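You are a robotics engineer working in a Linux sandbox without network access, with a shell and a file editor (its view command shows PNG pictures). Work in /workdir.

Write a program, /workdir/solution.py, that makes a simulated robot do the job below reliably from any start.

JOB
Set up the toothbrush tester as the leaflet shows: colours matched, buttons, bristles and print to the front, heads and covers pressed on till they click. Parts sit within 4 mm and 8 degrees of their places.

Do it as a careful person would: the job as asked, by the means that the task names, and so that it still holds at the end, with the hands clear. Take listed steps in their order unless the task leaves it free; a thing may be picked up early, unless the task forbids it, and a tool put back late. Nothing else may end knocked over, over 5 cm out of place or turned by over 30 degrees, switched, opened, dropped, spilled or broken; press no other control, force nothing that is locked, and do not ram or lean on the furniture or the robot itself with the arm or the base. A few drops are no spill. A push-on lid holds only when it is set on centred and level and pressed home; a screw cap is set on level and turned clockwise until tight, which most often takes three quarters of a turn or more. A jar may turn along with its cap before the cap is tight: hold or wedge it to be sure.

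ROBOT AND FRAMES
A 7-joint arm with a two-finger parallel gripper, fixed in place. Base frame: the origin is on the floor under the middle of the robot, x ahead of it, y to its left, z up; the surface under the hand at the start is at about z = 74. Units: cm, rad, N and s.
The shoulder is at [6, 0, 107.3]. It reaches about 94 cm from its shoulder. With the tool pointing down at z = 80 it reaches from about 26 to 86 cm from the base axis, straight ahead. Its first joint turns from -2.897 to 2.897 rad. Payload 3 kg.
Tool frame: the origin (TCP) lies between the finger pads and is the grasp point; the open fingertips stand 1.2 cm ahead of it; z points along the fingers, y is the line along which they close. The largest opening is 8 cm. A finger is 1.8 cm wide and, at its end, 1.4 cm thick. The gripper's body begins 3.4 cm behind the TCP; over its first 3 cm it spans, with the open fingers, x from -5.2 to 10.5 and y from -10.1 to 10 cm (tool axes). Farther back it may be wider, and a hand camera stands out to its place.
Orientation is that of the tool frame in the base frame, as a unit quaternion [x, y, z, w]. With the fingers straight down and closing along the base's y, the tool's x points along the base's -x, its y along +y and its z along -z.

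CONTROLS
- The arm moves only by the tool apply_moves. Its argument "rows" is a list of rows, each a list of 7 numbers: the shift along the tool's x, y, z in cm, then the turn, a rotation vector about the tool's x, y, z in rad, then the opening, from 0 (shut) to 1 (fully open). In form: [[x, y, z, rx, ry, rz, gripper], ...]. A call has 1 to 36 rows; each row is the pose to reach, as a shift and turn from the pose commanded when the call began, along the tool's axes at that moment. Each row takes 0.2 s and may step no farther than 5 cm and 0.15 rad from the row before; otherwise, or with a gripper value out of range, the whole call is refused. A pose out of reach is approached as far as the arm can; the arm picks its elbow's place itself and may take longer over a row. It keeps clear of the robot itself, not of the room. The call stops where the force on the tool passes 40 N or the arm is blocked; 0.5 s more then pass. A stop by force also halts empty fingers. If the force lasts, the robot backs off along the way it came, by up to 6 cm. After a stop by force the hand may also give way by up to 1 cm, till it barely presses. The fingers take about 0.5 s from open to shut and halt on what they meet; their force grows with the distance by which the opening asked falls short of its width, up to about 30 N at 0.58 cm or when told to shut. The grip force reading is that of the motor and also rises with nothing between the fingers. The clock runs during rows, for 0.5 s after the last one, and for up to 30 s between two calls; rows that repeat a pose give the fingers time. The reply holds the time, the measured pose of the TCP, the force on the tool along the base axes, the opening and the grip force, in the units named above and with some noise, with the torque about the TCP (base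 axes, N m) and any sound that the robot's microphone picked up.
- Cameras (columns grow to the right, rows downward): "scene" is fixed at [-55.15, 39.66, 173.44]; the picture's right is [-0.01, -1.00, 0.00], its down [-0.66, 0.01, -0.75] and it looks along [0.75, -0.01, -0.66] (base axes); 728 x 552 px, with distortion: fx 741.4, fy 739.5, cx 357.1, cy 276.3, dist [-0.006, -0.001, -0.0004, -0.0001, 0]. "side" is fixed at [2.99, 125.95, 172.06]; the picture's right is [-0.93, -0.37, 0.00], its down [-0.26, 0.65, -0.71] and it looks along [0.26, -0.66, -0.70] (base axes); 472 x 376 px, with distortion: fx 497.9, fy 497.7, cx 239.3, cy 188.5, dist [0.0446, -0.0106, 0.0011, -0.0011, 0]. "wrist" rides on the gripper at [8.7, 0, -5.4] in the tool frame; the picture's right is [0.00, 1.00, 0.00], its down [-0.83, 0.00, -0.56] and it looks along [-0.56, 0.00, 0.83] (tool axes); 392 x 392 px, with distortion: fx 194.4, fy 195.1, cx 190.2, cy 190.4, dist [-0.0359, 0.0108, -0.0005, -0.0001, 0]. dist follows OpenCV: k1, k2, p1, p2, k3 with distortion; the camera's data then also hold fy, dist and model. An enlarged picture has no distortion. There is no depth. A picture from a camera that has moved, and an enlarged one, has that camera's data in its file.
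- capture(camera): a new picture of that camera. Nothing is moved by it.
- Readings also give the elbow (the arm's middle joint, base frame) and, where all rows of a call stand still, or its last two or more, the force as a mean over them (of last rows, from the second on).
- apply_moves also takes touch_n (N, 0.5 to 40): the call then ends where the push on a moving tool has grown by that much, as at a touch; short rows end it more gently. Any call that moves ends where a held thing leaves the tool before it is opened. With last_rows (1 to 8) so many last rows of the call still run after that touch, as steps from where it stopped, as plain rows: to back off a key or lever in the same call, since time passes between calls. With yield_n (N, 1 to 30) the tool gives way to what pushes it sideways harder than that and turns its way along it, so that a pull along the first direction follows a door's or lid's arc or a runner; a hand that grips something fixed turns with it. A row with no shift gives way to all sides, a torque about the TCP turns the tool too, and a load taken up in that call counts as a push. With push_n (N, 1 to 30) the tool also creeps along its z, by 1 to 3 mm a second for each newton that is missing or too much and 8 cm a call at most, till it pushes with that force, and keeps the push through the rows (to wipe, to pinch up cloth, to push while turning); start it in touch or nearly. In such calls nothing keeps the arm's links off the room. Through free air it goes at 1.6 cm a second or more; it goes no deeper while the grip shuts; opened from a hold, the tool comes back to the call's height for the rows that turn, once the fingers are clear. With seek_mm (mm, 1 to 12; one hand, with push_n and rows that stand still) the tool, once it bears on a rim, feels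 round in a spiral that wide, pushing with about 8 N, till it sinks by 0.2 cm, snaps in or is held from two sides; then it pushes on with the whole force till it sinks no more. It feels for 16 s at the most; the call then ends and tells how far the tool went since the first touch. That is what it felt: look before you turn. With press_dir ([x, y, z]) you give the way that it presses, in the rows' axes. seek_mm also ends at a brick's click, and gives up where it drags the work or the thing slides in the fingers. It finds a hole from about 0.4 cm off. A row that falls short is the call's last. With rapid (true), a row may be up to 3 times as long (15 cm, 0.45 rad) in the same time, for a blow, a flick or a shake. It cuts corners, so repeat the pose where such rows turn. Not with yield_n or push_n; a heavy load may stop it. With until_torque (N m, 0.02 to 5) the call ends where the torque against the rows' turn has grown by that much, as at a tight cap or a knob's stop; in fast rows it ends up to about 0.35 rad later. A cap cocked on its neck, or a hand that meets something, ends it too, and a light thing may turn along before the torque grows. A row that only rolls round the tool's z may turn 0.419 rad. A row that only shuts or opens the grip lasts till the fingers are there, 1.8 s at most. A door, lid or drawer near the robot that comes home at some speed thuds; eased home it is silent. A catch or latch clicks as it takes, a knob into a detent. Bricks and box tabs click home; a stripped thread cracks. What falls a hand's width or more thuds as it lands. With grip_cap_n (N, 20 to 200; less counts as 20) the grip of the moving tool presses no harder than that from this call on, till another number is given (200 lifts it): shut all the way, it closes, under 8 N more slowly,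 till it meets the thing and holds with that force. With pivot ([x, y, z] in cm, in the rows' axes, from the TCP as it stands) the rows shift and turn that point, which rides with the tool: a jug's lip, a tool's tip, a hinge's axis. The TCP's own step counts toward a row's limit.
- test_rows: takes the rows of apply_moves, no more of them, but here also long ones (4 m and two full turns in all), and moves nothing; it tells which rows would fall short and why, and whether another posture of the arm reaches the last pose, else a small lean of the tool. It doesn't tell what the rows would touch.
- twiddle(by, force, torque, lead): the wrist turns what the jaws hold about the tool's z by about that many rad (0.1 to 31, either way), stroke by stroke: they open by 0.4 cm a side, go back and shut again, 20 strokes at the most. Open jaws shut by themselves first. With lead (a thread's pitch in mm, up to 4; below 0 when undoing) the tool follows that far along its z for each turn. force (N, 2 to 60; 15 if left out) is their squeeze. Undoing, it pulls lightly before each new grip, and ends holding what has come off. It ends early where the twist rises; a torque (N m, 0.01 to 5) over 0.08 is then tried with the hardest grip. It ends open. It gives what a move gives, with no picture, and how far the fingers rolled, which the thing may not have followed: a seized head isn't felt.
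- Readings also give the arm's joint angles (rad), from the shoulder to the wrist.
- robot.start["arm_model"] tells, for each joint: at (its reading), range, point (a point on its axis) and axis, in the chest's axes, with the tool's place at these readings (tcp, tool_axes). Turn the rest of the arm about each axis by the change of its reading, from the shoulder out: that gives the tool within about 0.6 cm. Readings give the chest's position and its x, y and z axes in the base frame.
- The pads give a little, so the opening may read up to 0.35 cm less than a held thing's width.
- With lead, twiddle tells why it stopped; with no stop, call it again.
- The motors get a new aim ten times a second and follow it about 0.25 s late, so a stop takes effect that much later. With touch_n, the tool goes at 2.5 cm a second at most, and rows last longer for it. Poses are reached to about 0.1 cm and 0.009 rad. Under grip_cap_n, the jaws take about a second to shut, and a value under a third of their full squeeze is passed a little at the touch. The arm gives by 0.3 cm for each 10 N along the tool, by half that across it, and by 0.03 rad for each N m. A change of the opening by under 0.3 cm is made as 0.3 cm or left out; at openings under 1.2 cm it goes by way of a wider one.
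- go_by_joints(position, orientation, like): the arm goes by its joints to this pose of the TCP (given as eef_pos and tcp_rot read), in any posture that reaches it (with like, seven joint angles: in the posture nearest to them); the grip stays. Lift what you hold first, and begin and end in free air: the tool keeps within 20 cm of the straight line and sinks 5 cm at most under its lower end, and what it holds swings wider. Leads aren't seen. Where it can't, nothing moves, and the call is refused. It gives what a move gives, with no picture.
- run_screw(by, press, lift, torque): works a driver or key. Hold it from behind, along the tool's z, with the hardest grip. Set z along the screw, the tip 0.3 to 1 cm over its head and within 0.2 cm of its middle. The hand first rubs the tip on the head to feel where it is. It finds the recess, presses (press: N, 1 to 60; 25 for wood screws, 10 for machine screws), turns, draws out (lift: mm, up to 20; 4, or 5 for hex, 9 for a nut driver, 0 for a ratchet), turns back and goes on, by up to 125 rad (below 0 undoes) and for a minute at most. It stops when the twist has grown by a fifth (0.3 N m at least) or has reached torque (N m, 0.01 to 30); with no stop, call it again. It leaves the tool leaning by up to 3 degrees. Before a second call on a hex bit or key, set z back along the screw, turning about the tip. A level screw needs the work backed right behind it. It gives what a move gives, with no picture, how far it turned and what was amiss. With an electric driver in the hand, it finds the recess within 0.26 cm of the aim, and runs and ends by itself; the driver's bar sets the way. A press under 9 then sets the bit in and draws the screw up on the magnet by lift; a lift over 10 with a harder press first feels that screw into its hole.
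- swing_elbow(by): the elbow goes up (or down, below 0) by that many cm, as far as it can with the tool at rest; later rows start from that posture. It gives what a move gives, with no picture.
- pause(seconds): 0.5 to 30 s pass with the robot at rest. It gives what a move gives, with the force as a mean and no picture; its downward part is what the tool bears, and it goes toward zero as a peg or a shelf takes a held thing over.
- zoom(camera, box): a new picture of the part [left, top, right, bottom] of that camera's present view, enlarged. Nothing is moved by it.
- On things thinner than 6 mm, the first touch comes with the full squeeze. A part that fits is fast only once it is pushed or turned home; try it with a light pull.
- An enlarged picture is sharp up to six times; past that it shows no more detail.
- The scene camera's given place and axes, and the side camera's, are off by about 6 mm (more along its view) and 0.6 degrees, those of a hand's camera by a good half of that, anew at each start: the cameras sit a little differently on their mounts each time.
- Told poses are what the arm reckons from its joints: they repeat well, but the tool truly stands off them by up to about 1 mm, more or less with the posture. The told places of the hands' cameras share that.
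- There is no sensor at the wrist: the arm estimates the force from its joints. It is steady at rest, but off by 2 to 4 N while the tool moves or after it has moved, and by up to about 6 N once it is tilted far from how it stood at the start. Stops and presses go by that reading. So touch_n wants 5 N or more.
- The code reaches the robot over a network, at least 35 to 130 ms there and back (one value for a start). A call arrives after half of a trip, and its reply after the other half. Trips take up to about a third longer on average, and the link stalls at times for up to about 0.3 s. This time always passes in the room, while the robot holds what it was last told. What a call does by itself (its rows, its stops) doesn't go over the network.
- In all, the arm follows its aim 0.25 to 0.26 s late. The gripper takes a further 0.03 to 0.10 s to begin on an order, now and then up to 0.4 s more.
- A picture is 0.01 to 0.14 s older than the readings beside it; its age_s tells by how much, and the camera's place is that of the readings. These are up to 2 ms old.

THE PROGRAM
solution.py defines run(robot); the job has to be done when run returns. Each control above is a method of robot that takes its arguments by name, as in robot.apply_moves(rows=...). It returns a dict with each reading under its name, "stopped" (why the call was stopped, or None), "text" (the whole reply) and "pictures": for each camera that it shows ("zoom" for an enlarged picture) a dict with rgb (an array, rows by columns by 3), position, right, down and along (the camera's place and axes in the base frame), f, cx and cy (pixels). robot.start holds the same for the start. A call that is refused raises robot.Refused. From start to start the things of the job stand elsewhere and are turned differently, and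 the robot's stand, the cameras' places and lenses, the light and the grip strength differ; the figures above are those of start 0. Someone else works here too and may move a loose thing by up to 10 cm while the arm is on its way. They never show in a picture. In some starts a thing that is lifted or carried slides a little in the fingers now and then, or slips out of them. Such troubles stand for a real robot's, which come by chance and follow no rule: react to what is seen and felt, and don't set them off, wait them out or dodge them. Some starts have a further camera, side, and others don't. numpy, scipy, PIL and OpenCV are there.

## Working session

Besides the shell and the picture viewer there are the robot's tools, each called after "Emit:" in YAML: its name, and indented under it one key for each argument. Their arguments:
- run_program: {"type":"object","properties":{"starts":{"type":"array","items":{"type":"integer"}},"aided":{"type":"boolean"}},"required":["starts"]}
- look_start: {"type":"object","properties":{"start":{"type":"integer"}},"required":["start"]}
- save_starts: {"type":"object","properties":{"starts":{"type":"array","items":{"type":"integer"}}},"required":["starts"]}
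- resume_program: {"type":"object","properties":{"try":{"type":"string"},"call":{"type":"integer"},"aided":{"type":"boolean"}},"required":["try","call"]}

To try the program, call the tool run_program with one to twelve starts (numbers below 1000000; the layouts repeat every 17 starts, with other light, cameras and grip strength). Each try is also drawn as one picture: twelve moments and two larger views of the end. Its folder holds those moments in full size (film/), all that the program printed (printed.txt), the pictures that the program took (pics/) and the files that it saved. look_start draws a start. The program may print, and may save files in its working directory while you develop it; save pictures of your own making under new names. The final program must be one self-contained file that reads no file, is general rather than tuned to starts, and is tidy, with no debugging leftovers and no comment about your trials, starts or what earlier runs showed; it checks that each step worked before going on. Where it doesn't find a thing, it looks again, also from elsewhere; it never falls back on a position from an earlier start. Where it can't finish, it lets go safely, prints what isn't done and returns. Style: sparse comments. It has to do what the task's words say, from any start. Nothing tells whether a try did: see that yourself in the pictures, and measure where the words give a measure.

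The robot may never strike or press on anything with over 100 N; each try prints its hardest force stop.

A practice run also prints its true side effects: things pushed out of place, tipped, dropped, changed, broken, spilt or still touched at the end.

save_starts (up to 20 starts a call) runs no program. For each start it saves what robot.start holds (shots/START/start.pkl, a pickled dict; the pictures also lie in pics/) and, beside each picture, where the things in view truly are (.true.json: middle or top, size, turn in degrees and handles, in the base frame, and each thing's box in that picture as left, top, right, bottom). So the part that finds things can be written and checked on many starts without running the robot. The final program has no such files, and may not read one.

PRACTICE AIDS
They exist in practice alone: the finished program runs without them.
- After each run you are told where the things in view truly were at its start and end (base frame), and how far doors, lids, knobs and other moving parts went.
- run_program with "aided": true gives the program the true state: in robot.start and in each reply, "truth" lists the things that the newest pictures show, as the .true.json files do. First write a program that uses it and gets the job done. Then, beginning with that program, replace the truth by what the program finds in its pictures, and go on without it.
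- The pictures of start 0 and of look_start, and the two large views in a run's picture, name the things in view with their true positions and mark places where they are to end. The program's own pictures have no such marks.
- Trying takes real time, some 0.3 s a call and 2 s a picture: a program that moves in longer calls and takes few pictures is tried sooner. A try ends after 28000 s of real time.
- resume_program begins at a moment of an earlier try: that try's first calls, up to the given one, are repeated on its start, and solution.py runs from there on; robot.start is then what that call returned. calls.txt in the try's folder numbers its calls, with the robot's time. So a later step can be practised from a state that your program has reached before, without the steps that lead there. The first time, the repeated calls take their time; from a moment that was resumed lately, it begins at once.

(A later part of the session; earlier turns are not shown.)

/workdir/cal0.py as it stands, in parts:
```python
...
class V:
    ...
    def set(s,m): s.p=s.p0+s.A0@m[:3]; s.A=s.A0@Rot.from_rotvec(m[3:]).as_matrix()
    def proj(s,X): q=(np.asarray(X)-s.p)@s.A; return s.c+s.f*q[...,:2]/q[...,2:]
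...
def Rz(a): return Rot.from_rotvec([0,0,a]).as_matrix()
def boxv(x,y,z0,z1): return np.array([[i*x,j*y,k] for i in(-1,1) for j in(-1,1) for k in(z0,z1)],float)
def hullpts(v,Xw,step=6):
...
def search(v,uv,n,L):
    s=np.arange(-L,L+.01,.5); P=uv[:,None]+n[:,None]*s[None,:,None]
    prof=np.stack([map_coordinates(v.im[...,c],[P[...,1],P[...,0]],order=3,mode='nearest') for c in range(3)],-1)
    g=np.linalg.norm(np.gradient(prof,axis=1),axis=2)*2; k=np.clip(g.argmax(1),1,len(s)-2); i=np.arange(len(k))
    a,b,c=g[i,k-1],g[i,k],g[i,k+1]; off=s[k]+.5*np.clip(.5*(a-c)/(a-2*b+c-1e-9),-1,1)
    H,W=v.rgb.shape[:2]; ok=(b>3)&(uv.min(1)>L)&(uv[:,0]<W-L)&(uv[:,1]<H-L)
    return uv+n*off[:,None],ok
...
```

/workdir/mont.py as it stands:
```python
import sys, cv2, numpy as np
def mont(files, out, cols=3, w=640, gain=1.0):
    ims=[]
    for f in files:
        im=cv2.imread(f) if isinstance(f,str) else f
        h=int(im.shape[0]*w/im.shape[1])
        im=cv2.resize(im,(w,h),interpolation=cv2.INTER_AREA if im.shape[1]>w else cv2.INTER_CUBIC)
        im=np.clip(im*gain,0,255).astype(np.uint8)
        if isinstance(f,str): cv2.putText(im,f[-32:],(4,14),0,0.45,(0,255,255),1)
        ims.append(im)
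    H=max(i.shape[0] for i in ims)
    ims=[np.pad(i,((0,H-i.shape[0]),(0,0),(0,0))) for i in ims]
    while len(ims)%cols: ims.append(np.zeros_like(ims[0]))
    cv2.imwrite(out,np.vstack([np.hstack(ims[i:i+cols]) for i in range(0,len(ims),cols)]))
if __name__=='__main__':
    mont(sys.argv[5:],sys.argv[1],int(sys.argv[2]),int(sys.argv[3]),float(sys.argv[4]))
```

Emit:
resume_program:
  try: "006_start0"
  call: 103
  aided: true

```text
start 0: the program ran to its end; ended at 159 s after 41 calls; force stops 0; side effects: none; picture: runs/008_start0/film.png
truly, at the start (base frame, cm): brush cradle middle [19.9, 72.7, 75.6], turned 100.0 degrees; teal toothbrush handle middle [16.9, 53.7, 82.0], turned -41.0 degrees; brush cradle middle [27.2, 28.5, 75.6], turned -135.0 degrees; pink toothbrush handle middle [21.6, 49.6, 82.0], turned -41.0 degrees; brush cradle middle [14.1, 39.4, 75.6], turned -120.0 degrees; black toothbrush handle middle [12.2, 57.8, 82.0], turned -41.0 degrees; back card middle [68.6, 30.7, 81.4], turned -39.0 degrees; teal brush head middle [58.0, 12.2, 78.7], turned -44.0 degrees; teal head cover middle [49.8, 9.8, 75.0], turned 73.0 degrees; pink brush head middle [50.0, 19.8, 78.7], turned -44.0 degrees; pink head cover middle [62.7, 8.3, 75.0], turned -60.0 degrees; black brush head middle [54.0, 16.0, 78.7], turned -44.0 degrees; black head cover middle [36.6, 16.0, 75.0], turned -72.0 degrees; head holder middle [54.1, 16.1, 75.3], turned -44.0 degrees; tester plinth middle [40.0, 40.0, 75.5], turned -45.0 degrees; poster holder middle [68.6, 30.7, 75.3], turned -39.0 degrees
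truly, at the end (base frame, cm): brush cradle middle [19.9, 72.7, 75.6], turned 100.0 degrees; teal toothbrush handle middle [16.9, 53.7, 82.0], turned -41.0 degrees; brush cradle middle [39.2, 39.1, 77.9], turned -45.0 degrees; pink toothbrush handle middle [39.2, 39.1, 85.9], turned -45.0 degrees; brush cradle middle [14.1, 39.4, 75.6], turned -120.0 degrees; black toothbrush handle middle [12.2, 57.8, 82.0], turned -41.0 degrees; back card middle [68.6, 30.7, 81.4], turned -39.0 degrees; teal brush head middle [58.0, 12.2, 78.7], turned -44.0 degrees; teal head cover middle [49.8, 9.8, 75.0], turned 73.0 degrees; pink brush head middle [39.1, 39.1, 95.0], turned -44.0 degrees; pink head cover middle [38.9, 38.9, 97.6], turned -135.0 degrees; black brush head middle [54.0, 16.0, 78.7], turned -44.0 degrees; black head cover middle [36.6, 16.0, 75.0], turned -72.0 degrees; tester plinth middle [40.0, 40.0, 75.5], turned -45.0 degrees; handle holder middle [16.9, 53.7, 75.7], turned -41.0 degrees; head holder middle [54.1, 16.1, 75.3], turned -44.0 degrees
```

```bash
cd /workdir; d=$(ls -d runs/*|tail -1); cut -c1-200 $d/out.txt | grep -v -E "^(eef|tcp|force|torque|open|finger|joint|elbow|chest|time)"
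```

```text
[[ 0.478 -0.866 -0.148]
 [-0.827 -0.5    0.256]
 [-0.296  0.    -0.955]]
at 121.7 p [62.64  8.23 75.84] e [ 0.02 -0.04  0.14] F [-0.8, -2.2, 1.7] T [0.26, 0.03, 0.03] op 3.24 0.1 {}
grip 123.1 p [62.64  8.23 75.85] e [ 0.02 -0.04  0.15] F [-0.9, -2.2, 1.7] T [0.26, 0.02, 0.04] op 1.87 30.5 {}
   truth [('pink head cover', [62.6, 8.3, 75.1], -60.0, 0, [74.0, 76.1])]
lift 125.4 p [63.18  7.23 84.61] e [-0.031 -0.016  0.089] F [-0.1, -2.7, 0.7] T [0.33, 0.1, -0.19] op 1.87 29.9 {}
   truth [('pink head cover', [63.1, 7.3, 83.8], -60.0, 0, [82.8, 84.9])]
above 131.1 p [ 38.89  38.88 101.14] e [ 0.021 -0.039  0.04 ] F [0.9, -2.4, 0.2] T [0.54, 0.26, -0.1] op 1.87 30.7 {}
   truth [('pink head cover', [39.0, 39.0, 100.4], -135.0, 0, [99.3, 101.4])]
dn 133.7 p [ 38.89  38.92 100.37] e [0.021 0.001 0.07 ] F [0.3, -3.2, 0.1] T [0.56, 0.21, -0.04] op 1.87 29.6 {}
dn 135.1 p [ 38.89  38.94 100.15] e [0.021 0.021 0.05 ] F [0.4, -3.6, 0.1] T [0.56, 0.24, -0.01] op 1.87 30.0 {}
dn 136.4 p [38.89 38.93 99.95] e [0.021 0.011 0.05 ] F [0.3, -3.7, 0.7] T [0.56, 0.27, -0.05] op 1.87 29.9 {}
dn 137.8 p [38.91 38.95 99.74] e [0.041 0.031 0.04 ] F [-0.1, -4.0, 0.7] T [0.53, 0.19, -0.07] op 1.87 30.2 {}
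dn 139.0 p [38.9  38.96 99.54] e [0.031 0.041 0.04 ] F [-0.2, -3.2, 0.9] T [0.42, 0.2, -0.09] op 1.87 30.3 {}
dn 140.4 p [38.89 38.95 99.33] e [0.021 0.031 0.03 ] F [-0.1, -3.3, 0.7] T [0.44, 0.18, -0.03] op 1.87 29.8 {}
dn 141.8 p [38.9  38.95 99.11] e [0.031 0.031 0.01 ] F [0.3, -3.0, 0.3] T [0.42, 0.21, -0.08] op 1.87 29.5 {}
dn 143.2 p [38.88 38.96 98.92] e [0.011 0.041 0.02 ] F [-0.1, -2.9, 0.2] T [0.4, 0.16, -0.06] op 1.87 30.1 {}
dn 144.6 p [38.88 38.93 98.69] e [ 0.011  0.011 -0.01 ] F [0.0, -3.1, 0.4] T [0.38, 0.14, -0.01] op 1.87 30.0 {}
dn 145.8 p [38.86 38.94 98.61] e [-0.009  0.021  0.11 ] F [-0.1, -3.3, -0.1] T [0.39, 0.14, -0.03] op 1.87 30.2 {}
dn 147.1 p [38.89 38.96 98.56] e [0.021 0.041 0.26 ] F [-0.2, -3.4, 4.5] T [0.38, 0.17, -0.02] op 1.87 29.7 {}
dn 148.5 p [38.89 38.97 98.52] e [0.021 0.051 0.42 ] F [-0.1, -4.1, 8.3] T [0.44, 0.17, -0.07] op 1.87 30.1 {}
dn 149.9 p [38.92 39.   98.5 ] e [0.051 0.081 0.6  ] F [-0.3, -4.6, 12.1] T [0.49, 0.15, -0.05] op 1.87 29.9 {}
dn 151.3 p [38.9  38.96 98.42] e [0.031 0.041 0.72 ] F [-0.6, -4.2, 12.5] T [0.44, 0.12, -0.05] op 1.87 29.9 {'heard': 'snap'}
dn 152.5 p [38.91 38.95 98.41] e [0.041 0.031 0.91 ] F [-0.7, -4.4, 16.4] T [0.4, 0.13, -0.01] op 1.87 30.0 {}
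dn 153.9 p [38.89 39.05 98.4 ] e [0.021 0.131 1.1  ] F [-0.9, -5.2, 20.4] T [0.44, 0.1, -0.02] op 1.87 30.2 {}
dn 155.3 p [38.92 39.03 98.39] e [0.051 0.111 1.29 ] F [-1.3, -4.9, 24.7] T [0.39, 0.11, -0.02] op 1.87 29.9 {}
   truth [('pink head cover', [39.0, 39.1, 97.6], -135.0, 1, [96.5, 98.7])]
   truth [('pink head cover', [38.9, 38.9, 97.6], -135.0, 0, [96.6, 98.7])]
   truth [('pink brush head', [39.1, 39.1, 95.0], -44.0, 0, [91.5, 98.4])]
```

```bash
cd /workdir
python3 - <<'E'
import pickle, json, glob, numpy as np
from scipy.spatial.transform import Rotation as Rot
np.set_printoptions(precision=4,suppress=True,linewidth=200)
L=pickle.load(open('runs/004_start0/log.pkl','rb'))
for l in L[::3]:
    c=l[1]; R=Rot.from_quat(l[3]).as_matrix()
    print(R.T@(c['position']-l[2]),R.T@c['right'],R.T@c['along'],c['f'],c['age_s'])
for f in glob.glob('shots/*/pics/*.true.json'):
    for t in json.load(open(f))['things']:
        if 'leaflet' in t['name']: print(f,t)
for s in (8,13):
    print({(t['name'],tuple(t['centre']),t['yaw']) for f in glob.glob(f'shots/{s}/pics/*.true.json') for t in json.load(open(f))['things'] if t['name'] in('brush cradle','back card')})
E
python3 mont.py v/a.png 6 320 1.5 shots/{1,2,3,4,5,6,7,8,9,10,11,12,13,14,15,16}/pics/000_wrist.png
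```

```text
[ 8.6798  0.0704 -5.3512] [-0.0021  1.0001  0.0006] [-0.5617 -0.0016  0.8274] 429.8 0.054
[ 8.6291  0.0195 -5.357 ] [-0.0014  1.     -0.0012] [-0.5621  0.0002  0.8271] 403.9 0.05
[ 8.7181  0.0174 -5.3298] [-0.0011  1.     -0.0001] [-0.5634 -0.0005  0.8262] 403.2 0.042
[ 8.6571  0.0699 -5.3242] [-0.0015  1.      0.0017] [-0.5628 -0.0022  0.8267] 918.6 0.027
[ 8.7261  0.0458 -5.3179] [-0.0014  1.      0.0001] [-0.5622 -0.0007  0.827 ] 1624.6 0.037
[ 8.6867  0.0647 -5.3421] [-0.0007  1.      0.0016] [-0.5615 -0.0017  0.8276] 1771.0 0.041
[ 8.7088 -0.0079 -5.3702] [-0.0016  1.      0.0006] [-0.563  -0.0015  0.8264] 863.0 0.029
[ 8.6936  0.0819 -5.3822] [-0.0006  1.      0.0024] [-0.5612 -0.0022  0.8277] 676.7 0.053
shots/4/pics/000_wrist.true.json {'name': 'leaflet', 'centre': [66.3, 58.5, 87.3], 'size': [42.0, 19.3, 26.5], 'yaw': -33.0, 'tilt': 0, 'foot_top_z': [74.0, 100.5], 'box': [184, 142, 395, 355]}
shots/4/pics/000_side.true.json {'name': 'leaflet', 'centre': [66.3, 58.5, 87.3], 'size': [42.0, 19.3, 26.5], 'yaw': -33.0, 'tilt': 0, 'foot_top_z': [74.0, 100.5], 'box': [146, 85, 268, 205]}
shots/4/pics/000_scene.true.json {'name': 'leaflet', 'centre': [66.3, 58.5, 87.3], 'size': [42.0, 19.3, 26.5], 'yaw': -33.0, 'tilt': 0, 'foot_top_z': [74.0, 100.5], 'box': [451, 89, 732, 412]}
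{('back card', (67.2, 30.0, 81.4), -63.0), ('brush cradle', (28.8, 40.4, 75.6), -111.0), ('brush cradle', (33.3, 83.9, 75.6), -123.0), ('brush cradle', (7.1, 66.7, 75.6), 52.0)}
{('brush cradle', (56.9, 53.8, 75.6), -109.0), ('back card', (81.7, 27.2, 81.4), -73.0), ('brush cradle', (18.6, 55.3, 75.6), -180.0), ('brush cradle', (18.3, 65.6, 75.6), -47.0)}
```

View /workdir/v/a.png

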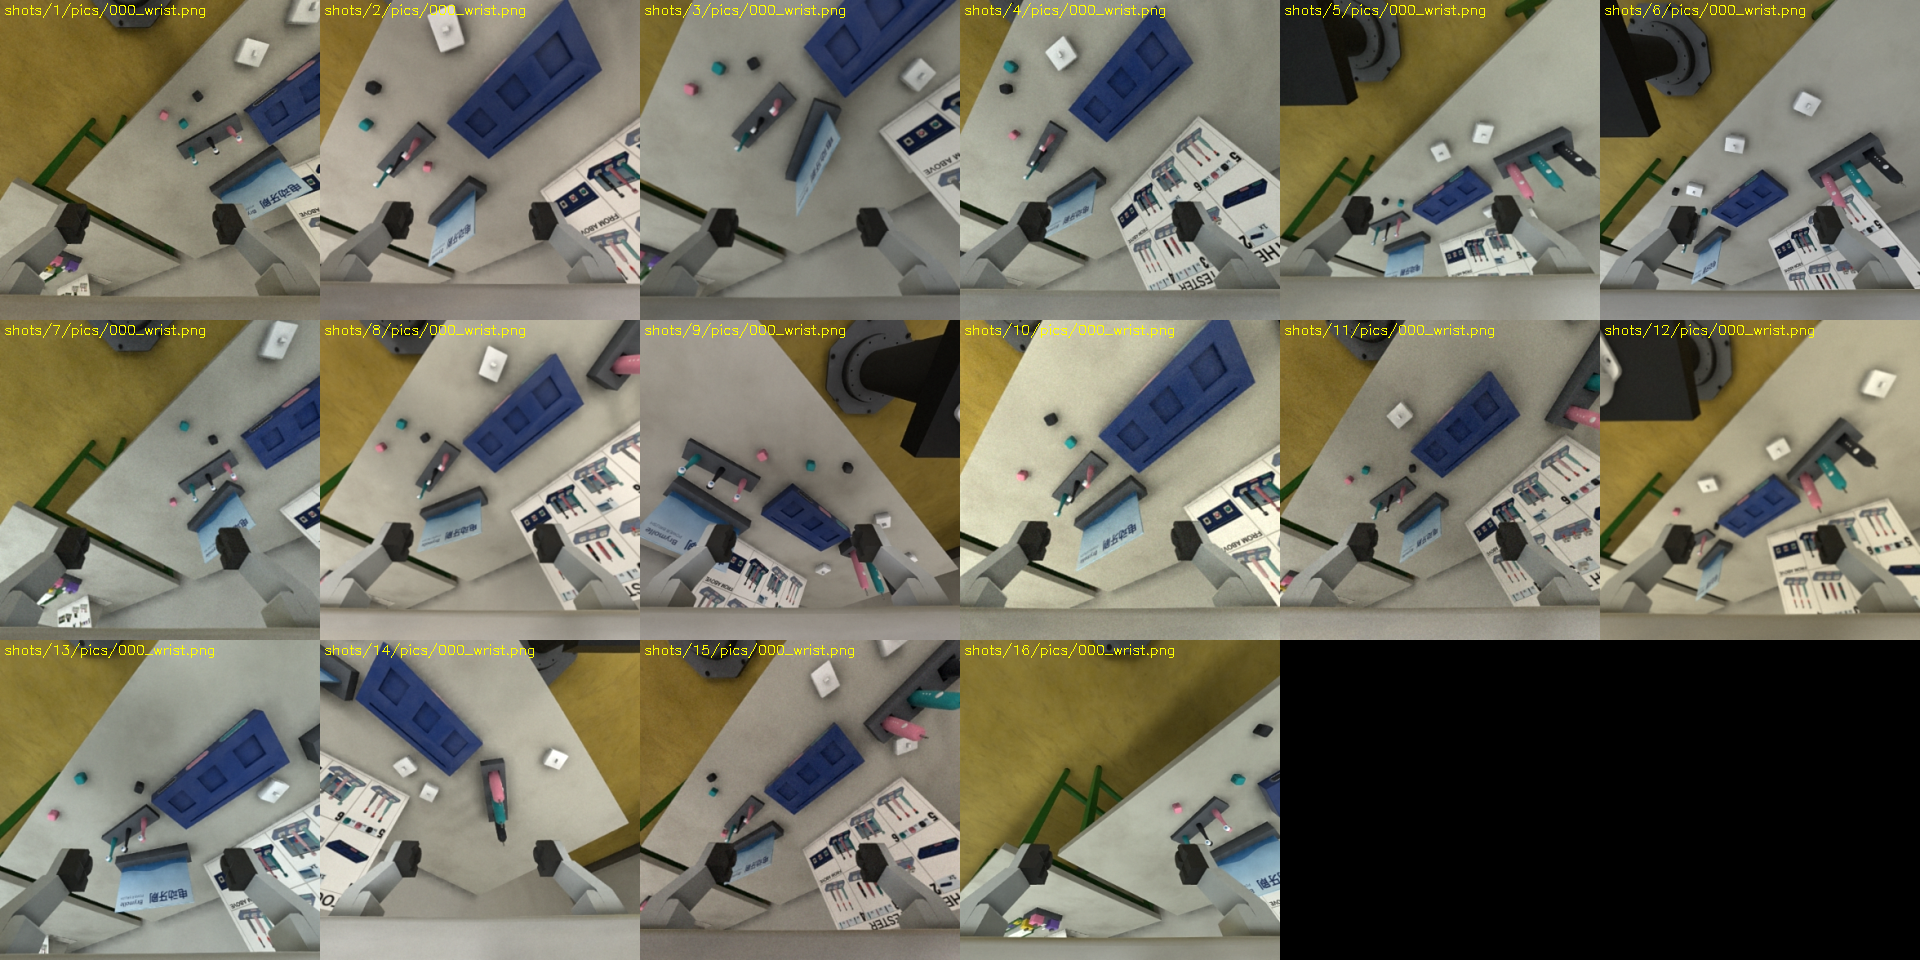

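```bash
cd /workdir; cat > cal2.py <<'E'
from cal0 import *
L=pickle.load(open('runs/004_start0/log.pkl','rb'))
M0=np.array([[0,1,0],[-.8269,0,-.5623],[-.5623,0,.8269]]).T; t0=np.array([8.67,0,-5.34])
def mk(l,mode,lin):
    v=V(l[1]); R=Rot.from_quat(l[3]).as_matrix()
    if mode=='B': v.p0=np.array(l[2])+R@t0; v.A0=R@M0
    if mode=='C': R=v.A0@M0.T; v.p0=np.array(l[2])+R@t0
    if lin: v.im=gaussian_filter(255*(v.rgb/255.)**2.2*3,(0.8,0.8,0))
    return v
for mode in 'ABC':
 for lin in (0,1):
  vs=[mk(l,mode,lin) for l in L[:9]]
  x=np.r_[np.load('m0.npy')[:10],12.45,5.95]
  def world(x): return boxv(x[10],x[11],0,3)@Rz(x[9]).T+x[6:9]
  for Ls in (5,3,2,2):
    obs=[]
    for v in vs:
        v.set(x[:6]); W=world(x); a,b,t,n=hullpts(v,W); uv=v.proj(W[a]*(1-t)+W[b]*t); e,ok=search(v,uv,n,Ls); ok&=(a%2==1)&(b%2==1); obs.append((a[ok],b[ok],t[ok],n[ok],e[ok]))
    def res(y,cat=True):
        W=world(y); r=[]
        for v,(a,b,t,n,e) in zip(vs,obs):
            v.set(y[:6]); r.append(((v.proj(W[a]*(1-t)+W[b]*t)-e)*n).sum(1))
        return np.concatenate(r) if cat else r
    x=least_squares(res,x,loss='cauchy',f_scale=Ls/4,x_scale=([1]*3+[.03]*3+[1]*3+[.03]+[1]*2)).x
  print(mode,lin,M0@x[:3],np.degrees(x[3:6]),x[6:9],np.degrees(x[9]).round(2),x[10:],np.sqrt(np.mean(np.clip(res(x),-1,1)**2)).round(3))
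E
python3 cal2.py
```

```text
A 0 [ 0.439 -0.104  0.216] [-0.328  0.082  0.111] [39.896 39.953 73.916] -44.99 [12.463  5.969] 0.172
A 1 [ 0.424 -0.113  0.205] [-0.308  0.098  0.093] [39.897 39.951 73.948] -44.97 [12.466  5.98 ] 0.165
B 0 [ 0.388 -0.049  0.385] [-0.352 -0.003  0.144] [39.93  39.963 73.835] -45.01 [12.428  5.951] 0.231
B 1 [ 0.374 -0.056  0.372] [-0.331  0.009  0.136] [39.931 39.961 73.866] -44.99 [12.433  5.962] 0.235
C 0 [ 0.375 -0.087  0.348] [-0.335  0.052  0.225] [39.941 39.928 73.873] -45.12 [12.423  5.948] 0.161
C 1 [ 0.362 -0.095  0.334] [-0.315  0.064  0.212] [39.942 39.926 73.904] -45.09 [12.427  5.959] 0.16
```

```bash
mkdir -p /workdir/src; cd /workdir/src; cat > 1_geo.py <<'E'
"""Sets up the toothbrush tester as its leaflet shows: cradles, handles, heads, covers, back card.

Lengths are in cm and poses are 4x4 matrices. A thing's origin is the middle of its foot, with z up and its
front towards -y.
"""
from dataclasses import dataclass

import cv2
import numpy as np
from scipy import ndimage, optimize
from scipy.spatial import ConvexHull
from scipy.spatial.transform import Rotation

X, Y, Z = np.eye(3)
TABLE = 74.0
COLOURS = ("teal", "pink", "black")


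class Trouble(Exception):
    """A step did not work."""


# ---------------------------------------------------------------- geometry

def pose(p=(0, 0, 0), R=None):
    T = np.eye(4)
    T[:3, 3] = p
    if R is not None:
        T[:3, :3] = R
    return T


def turn(w):
    return cv2.Rodrigues(np.asarray(w, float))[0]


def rotvec(R):
    return Rotation.from_matrix(R[:3, :3]).as_rotvec()


def standing(x, y, z, yaw):
    return pose((x, y, z), turn(yaw * Z))


def shifted(T, d):
    return pose(T[:3, 3] + d, T[:3, :3])


def inverse(T):
    return pose(-T[:3, :3].T @ T[:3, 3], T[:3, :3].T)


def apply(T, points):
    return np.asarray(points, float) @ T[:3, :3].T + T[:3, 3]


def yaw_of(T):
    return np.arctan2(T[1, 0], T[0, 0])


def wrap(a, period=2 * np.pi):
    return (a + period / 2) % period - period / 2


def norm(v):
    return np.linalg.norm(v, axis=-1)


def unit(v):
    return v / norm(v)


def angle(a, b):
    return np.arccos(np.clip(unit(a) @ unit(b), -1, 1))


def down(yaw, tilt=0.0):
    """Tool axes with the camera's side towards yaw; a positive tilt swings the fingers towards that side."""
    return turn(yaw * Z) @ np.diag([1.0, -1, -1]) @ turn(tilt * Y)


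def split_twist(R):
    """Splits tool axes into a swing away from straight down and a yaw."""
    axis = np.cross(-Z, R[:3, 2])
    swing = axis / max(norm(axis), 1e-9) * angle(-Z, R[:3, 2])
    return swing, yaw_of(turn(-swing) @ R[:3, :3])


def box(xs, ys, zs):
    return np.array([[x, y, z] for x in xs for y in ys for z in zs], float)


def slab(a, b, z0, z1):
    return box((-a, a), (-b, b), (z0, z1))


def rounded(a, b, r, z, n=5):
    t = np.linspace(0, np.pi / 2, n)
    quarter = np.c_[a - r + r * np.cos(t), b - r + r * np.sin(t), np.full(n, z)]
    return np.vstack([quarter * (i, j, 1) for i in (-1, 1) for j in (-1, 1)])


def lathe(*rings):
    t = np.linspace(0, 2 * np.pi, 32, endpoint=False)
    return np.vstack([np.c_[r * np.cos(t), r * np.sin(t), np.full(len(t), z)] for z, r in rings])


def disc(z, *rings):
    """Rings (y, radius) about a level axis that runs from front to back at height z."""
    return lathe(*rings)[:, [0, 2, 1]] + z * Z

E
cat > 2_shapes.py <<'E'

# ---------------------------------------------------------------- the things

@dataclass
class Shape:
    solids: list            # convex pieces as (vertices, ink); ink None is the thing's own colour
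    marks: tuple = ()       # flat marks as (vertices, ink, outward normal)

    def __post_init__(self):
        self.vertices = np.vstack([v for v, _ in self.solids])
        self.skin = np.vstack([skin(v) for v, _ in self.solids])


def skin(vertices, step=0.9):
    """Points all over the surface of a convex piece."""
    points = []
    for a, b, c in vertices[ConvexHull(vertices).simplices]:
        n = int(max(norm(a - b), norm(b - c), norm(c - a)) / step) + 1
        i, j = np.triu_indices(n + 1)
        points.append(a + np.outer(j / n, b - a) + np.outer(i / n, c - b))
    points = np.vstack(points)
    points = points[np.argsort(-norm(points - vertices.mean(0)))]
    return points[np.unique(np.round(points / (0.6 * step)), axis=0, return_index=True)[1]]


SHAPES = {
    "plinth": Shape([(slab(12.46, 5.97, 0, 3), None)]),
    "cradle": Shape([(np.vstack([rounded(2.0, 2.4, 0.2, 0.1), rounded(2.0, 2.4, 0.2, 2.1),
                                 rounded(1.9, 2.3, 0.1, 0), rounded(1.9, 2.3, 0.1, 2.2)]), None),
                     (np.vstack([slab(0.5, 0.3, 2.2, 3.1), slab(0.4, 0.2, 3.1, 3.2)]), None)]),
    "handle": Shape([(lathe((0, 1.3), (0.2, 1.35), (6.0, 1.33), (12.2, 1.13), (13.0, 0.75)), None),
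                     (lathe((13.0, 0.18), (14.7, 0.18), (14.8, 0.1)), "steel")],
                    [(disc(9.6, (-1.25, 0.53)), "white", -Y)]
                    + [(disc(z, (-1.33, 0.15)), "white", -Y) for z in (5.8, 6.6, 7.4)]),
    "head": Shape([(lathe((0, 0.72), (1.2, 0.72), (1.8, 0.66), (3.5, 0.4)), None),
                   (lathe((3.5, 0.4), (5.9, 0.31)), None),
                   (disc(6.3, (0.3, 0.6), (-0.3, 0.6)), None),
                   (disc(6.3, (-0.3, 0.55), (-0.9, 0.55)), "bristle")],
                  [(disc(6.3, (-0.92, 0.3)), "sky", -Y)]),
    "cover": Shape([(np.vstack([rounded(0.95, 0.95, 0.35, 0), rounded(0.95, 0.95, 0.35, 1.75),
                                rounded(0.85, 0.85, 0.3, 2.0), rounded(0.65, 0.65, 0.2, 2.1)]), None)]),
    "card": Shape([(slab(10, 0.15, 0, 14), None)]),
    "handle holder": Shape([(slab(9.5, 3, 0, 3.4), None)]),
    "head holder": Shape([(slab(8.5, 2.5, 0, 1.2), None)]),
    "poster holder": Shape([(slab(11.25, 3, 0, 2.6), None)]),
    "leaflet": Shape([(np.array([[x, y, z] for x in (-21, 21) for y, z in ((0, 0), (0.4, 0), (14.1, 26.5), (14.5, 26.3))]),
                       None)]),
}
HAND_BODY = ((-3.3, 3.3), (-10.3, 10.3), (-11.0, -3.4))


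def finger_pieces(opening):
    """The fingers' outline in the tool frame."""
    h = opening / 2
    pad = box((-0.95, 0.95), (h - 0.05, h + 1.45), (-1.1, 1.25))
    shank = np.vstack([box((-1.0, 1.0), (h + 0.5, h + 1.6), (-0.2,)), box((-1.3, 1.3), (h + 0.6, h + 2.9), (-3.6,))])
    return [piece * (1, side, 1) for piece in (pad, shank) for side in (-1, 1)]


@dataclass(eq=False)
class Thing:
    kind: str
    ink: str
    T: np.ndarray = None
    sunk: float = 0.0       # height of the foot that a holder hides
    done: bool = False

    @property
    def shape(self):
        return SHAPES[self.kind]

    @property
    def name(self):
        return f"{self.ink} {self.kind}" if self.ink in COLOURS else self.kind

    def points(self, T=None):
        return apply(self.T if T is None else T, self.shape.vertices)

    def middle(self, T=None):
        points = self.points(T)
        return (points.min(0) + points.max(0)) / 2

E
cat > 3_see.py <<'E'

# ---------------------------------------------------------------- pictures

CAMERA = pose((8.67, 0, -5.34), turn(-0.5971 * Y) @ turn(np.pi / 2 * Z))
INKS = {
    "teal": (-1, 0.8, 0.2), "pink": (1, -1, 0), "blue": (-0.5, -0.5, 1), "sky": (-1, 0, 1),
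    "black": (-0.33, -0.33, -0.33), "grey": (-0.33, -0.33, -0.33), "white": (0.4, 0.4, 0.2),
}


class View:
    """A picture, with its camera's pose and what of the hand is in the way."""

    def __init__(self, picture, camera, blinds=()):
        self.rgb = np.asarray(picture["rgb"])[..., :3].astype(np.float32)
        self.smooth = cv2.GaussianBlur(self.rgb, (0, 0), 0.9)
        self.f, self.centre = picture["f"], np.array([picture["cx"], picture["cy"]])
        self.camera = camera
        self.size = np.array(self.rgb.shape[1::-1])
        self.blind = self.draw(blinds, grow=2 + int(self.f / 150))

    def project(self, points):
        q = (points - self.camera[:3, 3]) @ self.camera[:3, :3]
        return self.centre + self.f * q[..., :2] / np.maximum(q[..., 2:], 0.3)

    def on_level(self, pixels, z):
        pixels = np.asarray(pixels, float)
        rays = np.concatenate([(pixels - self.centre) / self.f, np.ones_like(pixels[..., :1])], -1) @ self.camera[:3, :3].T
        return self.camera[:3, 3] + rays * (z - self.camera[2, 3]) / np.minimum(rays[..., 2:], -1e-3)

    def draw(self, pieces, grow=0):
        mask = np.zeros(self.rgb.shape[:2], np.uint8)
        for piece in pieces:
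            corners = np.clip(self.project(piece), -1e4, 1e4) * 16
            cv2.fillConvexPoly(mask, cv2.convexHull(corners.astype(np.int32)), 1, shift=4)
        if grow:
            mask = cv2.dilate(mask, cv2.getStructuringElement(cv2.MORPH_ELLIPSE, (2 * grow + 1,) * 2))
        return mask > 0

    def sample(self, pixels, image=None):
        pixels = np.asarray(pixels, np.float32).reshape(-1, *np.shape(pixels)[-2:])
        return cv2.remap(self.smooth if image is None else image, pixels, None, cv2.INTER_CUBIC,
                         borderMode=cv2.BORDER_REPLICATE)

    def shows(self, pixels, border=3):
        inside = ((pixels >= border) & (pixels < self.size - border)).all(-1)
        col, row = np.clip(pixels, 0, self.size - 1).astype(int).T
        return inside & ~self.blind[row, col]

    def scale(self, point):
        return self.f / ((point - self.camera[:3, 3]) @ self.camera[:3, 2])


def rim(view, vertices, T, step):
    """Points along the outline of a convex piece, their outward normals in the picture, and that outline."""
    pixels = view.project(apply(T, vertices))
    a = cv2.convexHull(pixels.astype(np.float32), returnPoints=False)[:, 0]
    b = np.roll(a, -1)
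    run = pixels[b] - pixels[a]
    length = np.maximum(norm(run), 1e-6)
    normals = np.c_[run[:, 1], -run[:, 0]] / length[:, None]
    normals *= np.sign(((pixels[a] - pixels[a].mean(0)) * normals).sum())
    ends = np.cumsum(length)
    n = int(np.clip(ends[-1] / step, 8, 400))
    along = (np.arange(n) + 0.5) * ends[-1] / n
    k = np.searchsorted(ends, along)
    t = 1 - ((ends[k] - along) / length[k])[:, None]
    return vertices[a[k]] * (1 - t) + vertices[b[k]] * t, normals[k], (pixels[a], normals)


def outline(view, thing, T, step=5):
    """The edges of a thing that the view should show, as (points in the thing's frame, normals, ink)."""
    rims = [rim(view, vertices, T, step) for vertices, _ in thing.shape.solids]
    edges = []
    for i, ((points, normals, _), (_, ink)) in enumerate(zip(rims, thing.shape.solids)):
        pixels = view.project(apply(T, points))
        keep = view.shows(pixels) & (points[:, 2] >= thing.sunk - 1e-6)
        for j, (_, _, (corners, sides)) in enumerate(rims):
            if j != i:
                keep &= ((pixels + 1.5 * normals) @ sides.T - (corners * sides).sum(1)).max(1) > 0.5
        edges.append((points[keep], normals[keep], ink or thing.ink))
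    for vertices, ink, normal in thing.shape.marks:
        if angle(T[:3, :3] @ normal, view.camera[:3, 3] - apply(T, vertices.mean(0))) < 1.25:
            points, normals, _ = rim(view, vertices, T, step * 0.6)
            keep = view.shows(view.project(apply(T, points)))
            edges.append((points[keep], normals[keep], ink))
    return [edge for edge in edges if len(edge[0])]


def find_edges(view, pixels, normals, ink, reach):
    """Searches along each normal for the edge of a patch of that ink; gives its offset and how clear it is."""
    offsets = np.arange(-np.ceil(reach) - 3, np.ceil(reach) + 3.1, 0.5)
    spots = pixels[:, None] + normals[:, None] * offsets[:, None]
    side = 1.3 * normals[:, None, ::-1] * (1, -1)
    profile = (view.sample(spots) + view.sample(spots + side) + view.sample(spots - side)) / 3
    slope = np.gradient(profile, axis=1) * 2
    steep = norm(slope) / np.sqrt(3)
    fall = -slope @ np.array(INKS[ink]) if ink in INKS else steep
    level = profile.mean(2) + 15
    score = np.sqrt(np.maximum(fall, 0) / level) * np.exp(-0.5 * (offsets / (0.8 * reach + 0.5)) ** 2)
    score[:, :6] = score[:, -6:] = 0
    rows = np.arange(len(pixels))[:, None]
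    near = score.argmax(1)[:, None].clip(4, len(offsets) - 5) + np.arange(-3, 4)
    best = near[rows, (steep[rows, near] * (fall[rows, near] > 0)).argmax(1)[:, None]]
    a, b, c = (steep[rows, best + k][:, 0] for k in (-1, 0, 1))
    offset = offsets[best[:, 0]] + 0.5 * np.clip(0.5 * (a - c) / np.minimum(a - 2 * b + c, -1e-6), -1, 1)
    clear = np.clip((fall / level)[rows, near].max(1) / 0.012 - 0.5, 0, 1) * (b >= np.maximum(a, c))
    return offset, clear


def matches(view, thing, T, reach):
    """Pairs the thing's outline with edges in the picture: points, normals, found pixels and weights."""
    found = []
    for points, normals, ink in outline(view, thing, T):
        pixels = view.project(apply(T, points))
        offset, clear = find_edges(view, pixels, normals, ink, reach)
        found.append((points, normals, pixels + normals * offset[:, None], clear))
    if not found:
        return np.zeros((0, 3)), np.zeros((0, 2)), np.zeros((0, 2)), np.zeros(0)
    return tuple(np.concatenate(part) for part in zip(*found))


def fit(views, thing, T, slack, reach, frame=None):
    """Fits the thing's outline to the views, from pose T. slack is how far it may be off along and about the
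    axes of frame (its own if None), reach how far its edges may be. Gives the pose and the share of edges met."""
    frame = T if frame is None else frame
    local = inverse(frame) @ T
    prior = 1 / np.append(np.maximum(slack, 1e-5), 0.4) ** 2
    x = np.zeros(7)
    for share in (1, 1, 0.6, 0.35, 0.2, 0.1, 0, 0):
        spans = [max(2.0, share * reach * view.scale(thing.middle(T))) for view in views]
        pairs = [matches(view, thing, T, span) for view, span in zip(views, spans)]
        for _ in range(4):
            H, g, met = np.diag(prior), -prior * x, []
            for view, span, (points, normals, found, clear) in zip(views, spans, pairs):
                world = apply(T, points)
                pixels = view.project(world)
                miss = ((found - pixels) * normals).sum(1) - x[6]
                depth = (world - view.camera[:3, 3]) @ view.camera[:3, 2]
                pull = np.c_[view.f * normals, -((pixels - view.centre) * normals).sum(1)] / depth[:, None]
                pull = pull @ view.camera[:3, :3].T @ frame[:3, :3]
                J = np.c_[pull, np.cross(apply(inverse(frame), world) - x[:3], pull), np.ones(len(miss))]
                weight = 0.25 * clear / (1 + (miss / (0.35 * span)) ** 2) ** 2 / max(1, 0.2 * span) ** 2
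                H += J.T @ (J * weight[:, None])
                g += J.T @ (miss * weight)
                met.append((clear > 0.3) & (abs(miss) < 1.0 + 0.008 * view.scale(thing.middle(T))))
            x += np.linalg.solve(H, g)
            T = frame @ pose(x[:3], turn(x[3:6])) @ local
    met = np.concatenate(met)
    return T, met.sum() / max(len(met), 25)

E
cat > 5_arm.py <<'E'

# ---------------------------------------------------------------- the arm

class Arm:
    """Moves the tool, keeps track of where it is and was told to be, and models the arm's reach."""

    def __init__(self, robot):
        self.robot = robot
        self.sounds = []
        self.read(robot.start)
        self.aim = self.at.copy()
        self.width = min(self.opening, 8.0)
        model = robot.start["arm_model"]
        chest = pose(robot.start["chest position"], np.array(robot.start["chest axes"]).T)
        self.zero, self.limits = np.array(model["at"]), np.array(model["range"])
        self.pivots = apply(chest, model["point"])
        self.axes = np.array([unit(chest[:3, :3] @ axis) for axis in model["axis"]])
        self.tool = chest @ pose(model["tcp"], Rotation.from_matrix(np.array(model["tool_axes"]).T).as_matrix())

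    def read(self, reply):
        self.at = pose(reply["eef_pos"], Rotation.from_quat(reply["tcp_rot"]).as_matrix())
        self.joints = np.array(reply["joint angles"])
        self.opening, self.force = reply["opening"], np.array(reply["force"])
        if reply.get("heard"):
            self.sounds.append(str(reply["heard"]))
        return reply.get("stopped")

    def chain(self, q):
        T, pivots, axes = np.eye(4), np.empty((7, 3)), np.empty((7, 3))
        for i in range(7):
            pivots[i], axes[i] = apply(T, self.pivots[i]), T[:3, :3] @ self.axes[i]
            R = turn(self.axes[i] * (q[i] - self.zero[i]))
            T = T @ pose(self.pivots[i] - R @ self.pivots[i], R)
        return T @ self.tool, pivots, axes

    def bearing(self, T):
        d = T[:3, 3] - self.pivots[0]
        return np.arctan2(d[1], d[0])

    def roll(self, T):
        """About what the last joint reads at this pose."""
        middle = self.limits[6].mean()
        return middle + wrap(self.bearing(T) + np.pi - split_twist(T)[1] - middle)

    def solve(self, T):
        """Joint angles, elbow up, that reach the pose with some room to spare; None if there are none."""
        q = np.array([self.bearing(T), 0.3, 0, 1.9, 0, 0.9, self.roll(T)])
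        low, high = self.limits[:, 0] + 0.08, self.limits[:, 1] - 0.08
        low[3] = 0.56
        for _ in range(40):
            tool, pivots, axes = self.chain(q)
            error = np.r_[(T[:3, 3] - tool[:3, 3]) / 40, cv2.Rodrigues(T[:3, :3] @ tool[:3, :3].T)[0][:, 0]]
            if norm(error) < 2e-3:
                return q
            J = np.vstack([np.cross(axes, tool[:3, 3] - pivots).T / 40, axes.T]) * (1, 1, 0.4, 1, 1, 1, 1)
            step = J.T @ np.linalg.solve(J @ J.T + 2e-3 * np.eye(6), error) * (1, 1, 0.4, 1, 1, 1, 1)
            q = np.clip(q + step / max(1, norm(step) / 0.5), low, high)
        return None

    def line(self, A, B, step=4.0, ease=False):
        """Poses from A to B; the tool turns the way round that the last joint allows."""
        (swing_a, yaw_a), (swing_b, yaw_b) = split_twist(A), split_twist(B)
        spin = wrap(yaw_b - yaw_a)
        if abs(spin) > 0.4:
            allowed = self.bearing(B) - self.bearing(A) - self.roll(B) + self.roll(A)
            spin += 2 * np.pi * np.round((allowed - spin) / (2 * np.pi))
        rows = max(norm(B[:3, 3] - A[:3, 3]) / step, (abs(spin) + norm(swing_b - swing_a)) / 0.13)
        n = max(1, int(np.ceil(rows * (1.3 if ease else 1))))
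        ts = np.arange(1, n + 1) / n
        if ease:
            ts = ts - 0.28 * np.sin(2 * np.pi * ts) / (2 * np.pi)
        return [pose(A[:3, 3] + t * (B[:3, 3] - A[:3, 3]),
                     turn(swing_a + t * (swing_b - swing_a)) @ down(yaw_a + t * spin)) for t in ts]

    def follow(self, poses, **options):
        """Runs the tool through the poses; tells whether it got through without a stop."""
        for i in range(0, len(poses), 36):
            steps = [inverse(self.aim) @ T for T in poses[i:i + 36]]
            turns = [rotvec(step) for step in steps]
            for k in range(1, len(turns)):
                if norm(turns[k] - turns[k - 1]) > 3:
                    turns[k] = turns[k] - 2 * np.pi * unit(turns[k])
            rows = [[*map(float, step[:3, 3]), *map(float, w), self.width / 8] for step, w in zip(steps, turns)]
            stopped = self.read(self.robot.apply_moves(rows=rows, **options))
            self.aim = self.aim @ steps[-1]
            if stopped:
                same_axes = norm(rotvec(inverse(self.at) @ self.aim)) < 0.015 and "measured" not in stopped
                self.aim = pose(self.at[:3, 3], (self.aim if same_axes else self.at)[:3, :3])
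                return False
        return True

    def through(self, stations, step=3.6):
        """Free moves along straight lines, to rest at the last station."""
        poses = [self.aim]
        for T in stations:
            poses += self.line(poses[-1], T, step, ease=True)
        arrived = self.follow(poses[1:] + poses[-1:])
        off = inverse(self.at) @ self.aim
        if norm(off[:3, 3]) > 0.35 or norm(rotvec(off)) > 0.02:
            self.aim = self.at.copy()
        off = inverse(self.at) @ stations[-1]
        return arrived and norm(off[:3, 3]) < 0.8 and norm(rotvec(off)) < 0.04

    def shift(self, d, step=1.0, **options):
        return self.follow(self.line(self.aim, shifted(self.aim, d), step) + [shifted(self.aim, d)], **options)

    def trim(self, T, step=0.8, **options):
        """A short move that takes the measured pose, rather than the commanded one, to T."""
        target = pose(self.aim[:3, 3] + T[:3, 3] - self.at[:3, 3], T[:3, :3] @ self.at[:3, :3].T @ self.aim[:3, :3])
        return self.follow(self.line(self.aim, target, step) + [target], **options)

    def jaws(self, width, rows=3, **options):
        self.width = float(np.clip(width, 0, 8))
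        self.follow([self.aim] * rows, **options)

E
cat > 6_eye.py <<'E'

class Eye:
    """The wrist camera."""

    def __init__(self, arm):
        self.arm = arm
        self.mount = CAMERA.copy()
        self.lens = arm.robot.capture(camera="wrist")["pictures"]["wrist"]

    def zoom(self, frame, blinds=()):
        picture = self.arm.robot.zoom(camera="wrist", box=[int(v) for v in frame])["pictures"]["zoom"]
        axes = np.stack([picture["right"], picture["down"], picture["along"]], 1)
        tool = pose(self.arm.at[:3, 3], Rotation.from_matrix(axes @ CAMERA[:3, :3].T).as_matrix())
        hand = finger_pieces(self.arm.opening) + [box((-3, 2.6), (-10, 10), (-5, -3.3))]
        view = View(picture, tool @ self.mount, [apply(tool, piece) for piece in hand] + list(blinds))
        view.tool = tool
        return view

    def wide(self):
        return self.zoom((0, 0, *self.lens["rgb"].shape[1::-1]))

    def shoot(self, points, margin=0.5, blinds=()):
        """An enlarged picture that just takes in these points."""
        q = apply(inverse(self.arm.at @ self.mount), points)
        depth = np.maximum(q[:, 2:], 1)
        pixels = self.lens["f"] * q[:, :2] / depth + (self.lens["cx"], self.lens["cy"])
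        size = np.array(self.lens["rgb"].shape[1::-1])
        low, high = np.clip(pixels.min(0), 0, size), np.clip(pixels.max(0), 0, size)
        half = np.clip((high - low).max() / 2 + 3 + margin * self.lens["f"] / depth.mean(), size.max() / 12, size.min() / 2)
        middle = np.clip((low + high) / 2, half, size - half)
        return self.zoom((*(middle - half), *(middle + half)), blinds)

    def station(self, target, yaw, elevation, distance):
        """The tool pose from which the camera sees the target a little above the fingers."""
        R = down(yaw, elevation - 1.13)
        sight = np.array([np.cos(yaw) * np.cos(elevation), np.sin(yaw) * np.cos(elevation), np.sin(elevation)])
        return pose(target + distance * sight - R @ CAMERA[:3, 3], R)

    def calibrate(self, views, plinth):
        """Finds how the camera really sits on the hand, and the plinth's pose, from views of the plinth's top."""
        start = plinth.T

        def place(x):
            for view in views:
                view.camera = view.tool @ CAMERA @ pose(x[:3], turn(x[3:6]))
            return start @ standing(*x[6:10])

        def misses(x):
            T = place(x)
            edges = [(((found - view.project(apply(T, points))) * normals).sum(1) - x[10]) * clear * (points[:, 2] > 2.99)
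                     for view, (points, normals, found, clear) in zip(views, pairs)]
            return np.concatenate(edges + [x[:3] / 0.5, x[3:6] / 0.01, x[10:] / 0.3])

        x = np.zeros(11)
        for reach in (20, 14, 9, 5, 3, 2):
            pairs = [matches(view, plinth, place(x), reach) for view in views]
            result = optimize.least_squares(misses, x, loss="cauchy", f_scale=reach / 4,
                                            x_scale=[1] * 3 + [0.03] * 3 + [1] * 3 + [0.05, 10])
            x = result.x
        plinth.T = place(x)
        self.mount = CAMERA @ pose(x[:3], turn(x[3:6]))
        return np.median(abs(result.fun[result.fun != 0]))

E
cd ..; cat > col.py <<'E'
import sys, pickle, traceback
def run(robot):
    sys.stdout=open('out.txt','w',buffering=1); np.set_printoptions(precision=3,suppress=True,linewidth=200)
    arm=Arm(robot); eye=Eye(arm); log=[]
    t=None
    for k,p in robot.start['pictures'].items():
        pass
    for _ in range(1):
        arm.through([shifted(arm.at,Z*max(0,112-arm.at[2,3]))])
    c=robot.start['pictures']['scene']; v=View(c,pose(c['position'],np.stack([c['right'],c['down'],c['along']],1)))
    s=v.smooth; m=((s[...,2]-s[...,0])/(s.sum(2)+20)>0.18)&((s[...,2]-s[...,1])/(s.sum(2)+20)>0.13)
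    n,lab,st,cen=cv2.connectedComponentsWithStats(m.astype(np.uint8)); k=1+st[1:,4].argmax(); P=v.on_level(cen[k],76.5); print(P)
    b=np.arctan2(P[1],P[0]-6)
    print(arm.through([eye.station(P,b+np.pi,1.35,38)])); v=eye.wide(); log.append(('first',v))
    s=v.smooth; m=((s[...,2]-s[...,0])/(s.sum(2)+20)>0.15)&((s[...,2]-s[...,1])/(s.sum(2)+20)>0.11)
    n,lab,st,cen=cv2.connectedComponentsWithStats(m.astype(np.uint8)); k=1+st[1:,4].argmax()
    pts=v.on_level(np.argwhere(lab==k)[:,::-1],77)[:,:2]; (cx,cy),(w,h),a=cv2.minAreaRect(pts.astype(np.float32)); a=np.radians(a+(90 if w<h else 0)); a=b-np.pi/2+wrap(a-b+np.pi/2,np.pi); print(cx,cy,w,h,a)
    pl=Thing('plinth','blue',standing(cx,cy,74,a)); top=apply(pl.T,3*Z); views=[]
    for az,el,d in [(0,1.5,27),(-1.5,1.35,30),(1.4,1.35,30),(0.8,1.0,29),(0,0.85,28),(-.7,1.1,36)]:
        print(arm.through([eye.station(top,a-np.pi/2+az,el,d)]),arm.joints,arm.solve(arm.at),arm.at[:3,3]); views.append(eye.shoot(pl.points(),1.0)); log.append(('cal',views[-1]))
    print('cal',eye.calibrate(views,pl),eye.mount[:3,3]-CAMERA[:3,3],np.degrees(rotvec(inverse(CAMERA)@eye.mount)),pl.T[:3,3],np.degrees(yaw_of(pl.T)))
    log.append(('fingers',eye.zoom((60,200,330,392))))
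    for u in (-34,-12,10,30):
        print(arm.through([eye.station(apply(pl.T,(u,-2,0)),a-np.pi/2,1.42,44)]),arm.joints,arm.solve(arm.at)); log.append(('survey',eye.wide())); log.append(('sz',eye.zoom((66,0,326,260))))
    log.append(('leaf',None)); arm.through([eye.station(apply(pl.T,(0,22,6)),a-np.pi/2,1.0,48)]); log[-1]=('leaf',eye.wide())
    out=[(n,dict(rgb=v.rgb.astype(np.uint8),f=v.f,cx=v.centre[0],cy=v.centre[1]),v.tool,v.tool@eye.mount) for n,v in log]
    pickle.dump((out,pl.T,eye.mount),open('log.pkl','wb')); sys.stdout.close(); sys.stdout=sys.__stdout__
E
cat src/*.py col.py > solution.py; python3 -c "
import time;t=time.time()
exec(open('solution.py').read());print(time.time()-t,CAMERA,{k:len(s.skin) for k,s in SHAPES.items()})"
```

```text
0.863828182220459 [[ 5.06372840e-17 -8.26969605e-01 -5.62246629e-01  8.67000000e+00]
 [ 1.00000000e+00  6.12323400e-17  0.00000000e+00  0.00000000e+00]
 [ 3.44276767e-17 -5.62246629e-01  8.26969605e-01 -5.34000000e+00]
 [ 0.00000000e+00  0.00000000e+00  0.00000000e+00  1.00000000e+00]] {'plinth': 1936, 'cradle': 253, 'handle': 259, 'head': 108, 'cover': 89, 'card': 799, 'handle holder': 952, 'head holder': 544, 'poster holder': 974, 'leaflet': 5618}
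```

Emit:
run_program:
  starts: [8]

```text
start 8: the program ran to its end; ended at 42 s after 31 calls; force stops 0; side effects: none; picture: runs/009_start8/film.png
truly, at the start (base frame, cm): brush cradle middle [28.8, 40.4, 75.6], turned -111.0 degrees; teal toothbrush handle middle [22.8, 66.7, 82.0], turned -24.0 degrees; brush cradle middle [7.1, 66.7, 75.6], turned 52.0 degrees; pink toothbrush handle middle [28.5, 64.2, 82.0], turned -24.0 degrees; brush cradle middle [33.3, 83.9, 75.6], turned -123.0 degrees; black toothbrush handle middle [17.1, 69.2, 82.0], turned -24.0 degrees; back card middle [67.2, 30.0, 81.4], turned -63.0 degrees; teal brush head middle [57.5, 22.8, 78.7], turned -37.0 degrees; teal head cover middle [40.6, 19.5, 75.0], turned -27.0 degrees; pink brush head middle [48.7, 29.5, 78.7], turned -37.0 degrees; pink head cover middle [46.5, 12.7, 75.0], turned -163.0 degrees; black brush head middle [53.1, 26.1, 78.7], turned -37.0 degrees; black head cover middle [43.9, 24.6, 75.0], turned -67.0 degrees; tester plinth middle [40.0, 47.0, 75.5], turned -45.0 degrees; head holder middle [53.1, 26.2, 75.3], turned -37.0 degrees; poster holder middle [67.2, 30.0, 75.3], turned -63.0 degrees
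truly, at the end (base frame, cm): brush cradle middle [28.8, 40.4, 75.6], turned -111.0 degrees; teal toothbrush handle middle [22.8, 66.7, 82.0], turned -24.0 degrees; brush cradle middle [7.1, 66.7, 75.6], turned 52.0 degrees; pink toothbrush handle middle [28.5, 64.2, 82.0], turned -24.0 degrees; brush cradle middle [33.3, 83.9, 75.6], turned -123.0 degrees; black toothbrush handle middle [17.1, 69.2, 82.0], turned -24.0 degrees; back card middle [67.2, 30.0, 81.4], turned -63.0 degrees; teal brush head middle [57.5, 22.8, 78.7], turned -37.0 degrees; teal head cover middle [40.6, 19.5, 75.0], turned -27.0 degrees; pink brush head middle [48.7, 29.5, 78.7], turned -37.0 degrees; pink head cover middle [46.5, 12.7, 75.0], turned -163.0 degrees; black brush head middle [53.1, 26.1, 78.7], turned -37.0 degrees; black head cover middle [43.9, 24.6, 75.0], turned -67.0 degrees; tester plinth middle [40.0, 47.0, 75.5], turned -45.0 degrees; leaflet middle [60.5, 70.5, 87.3], turned -41.0 degrees
```

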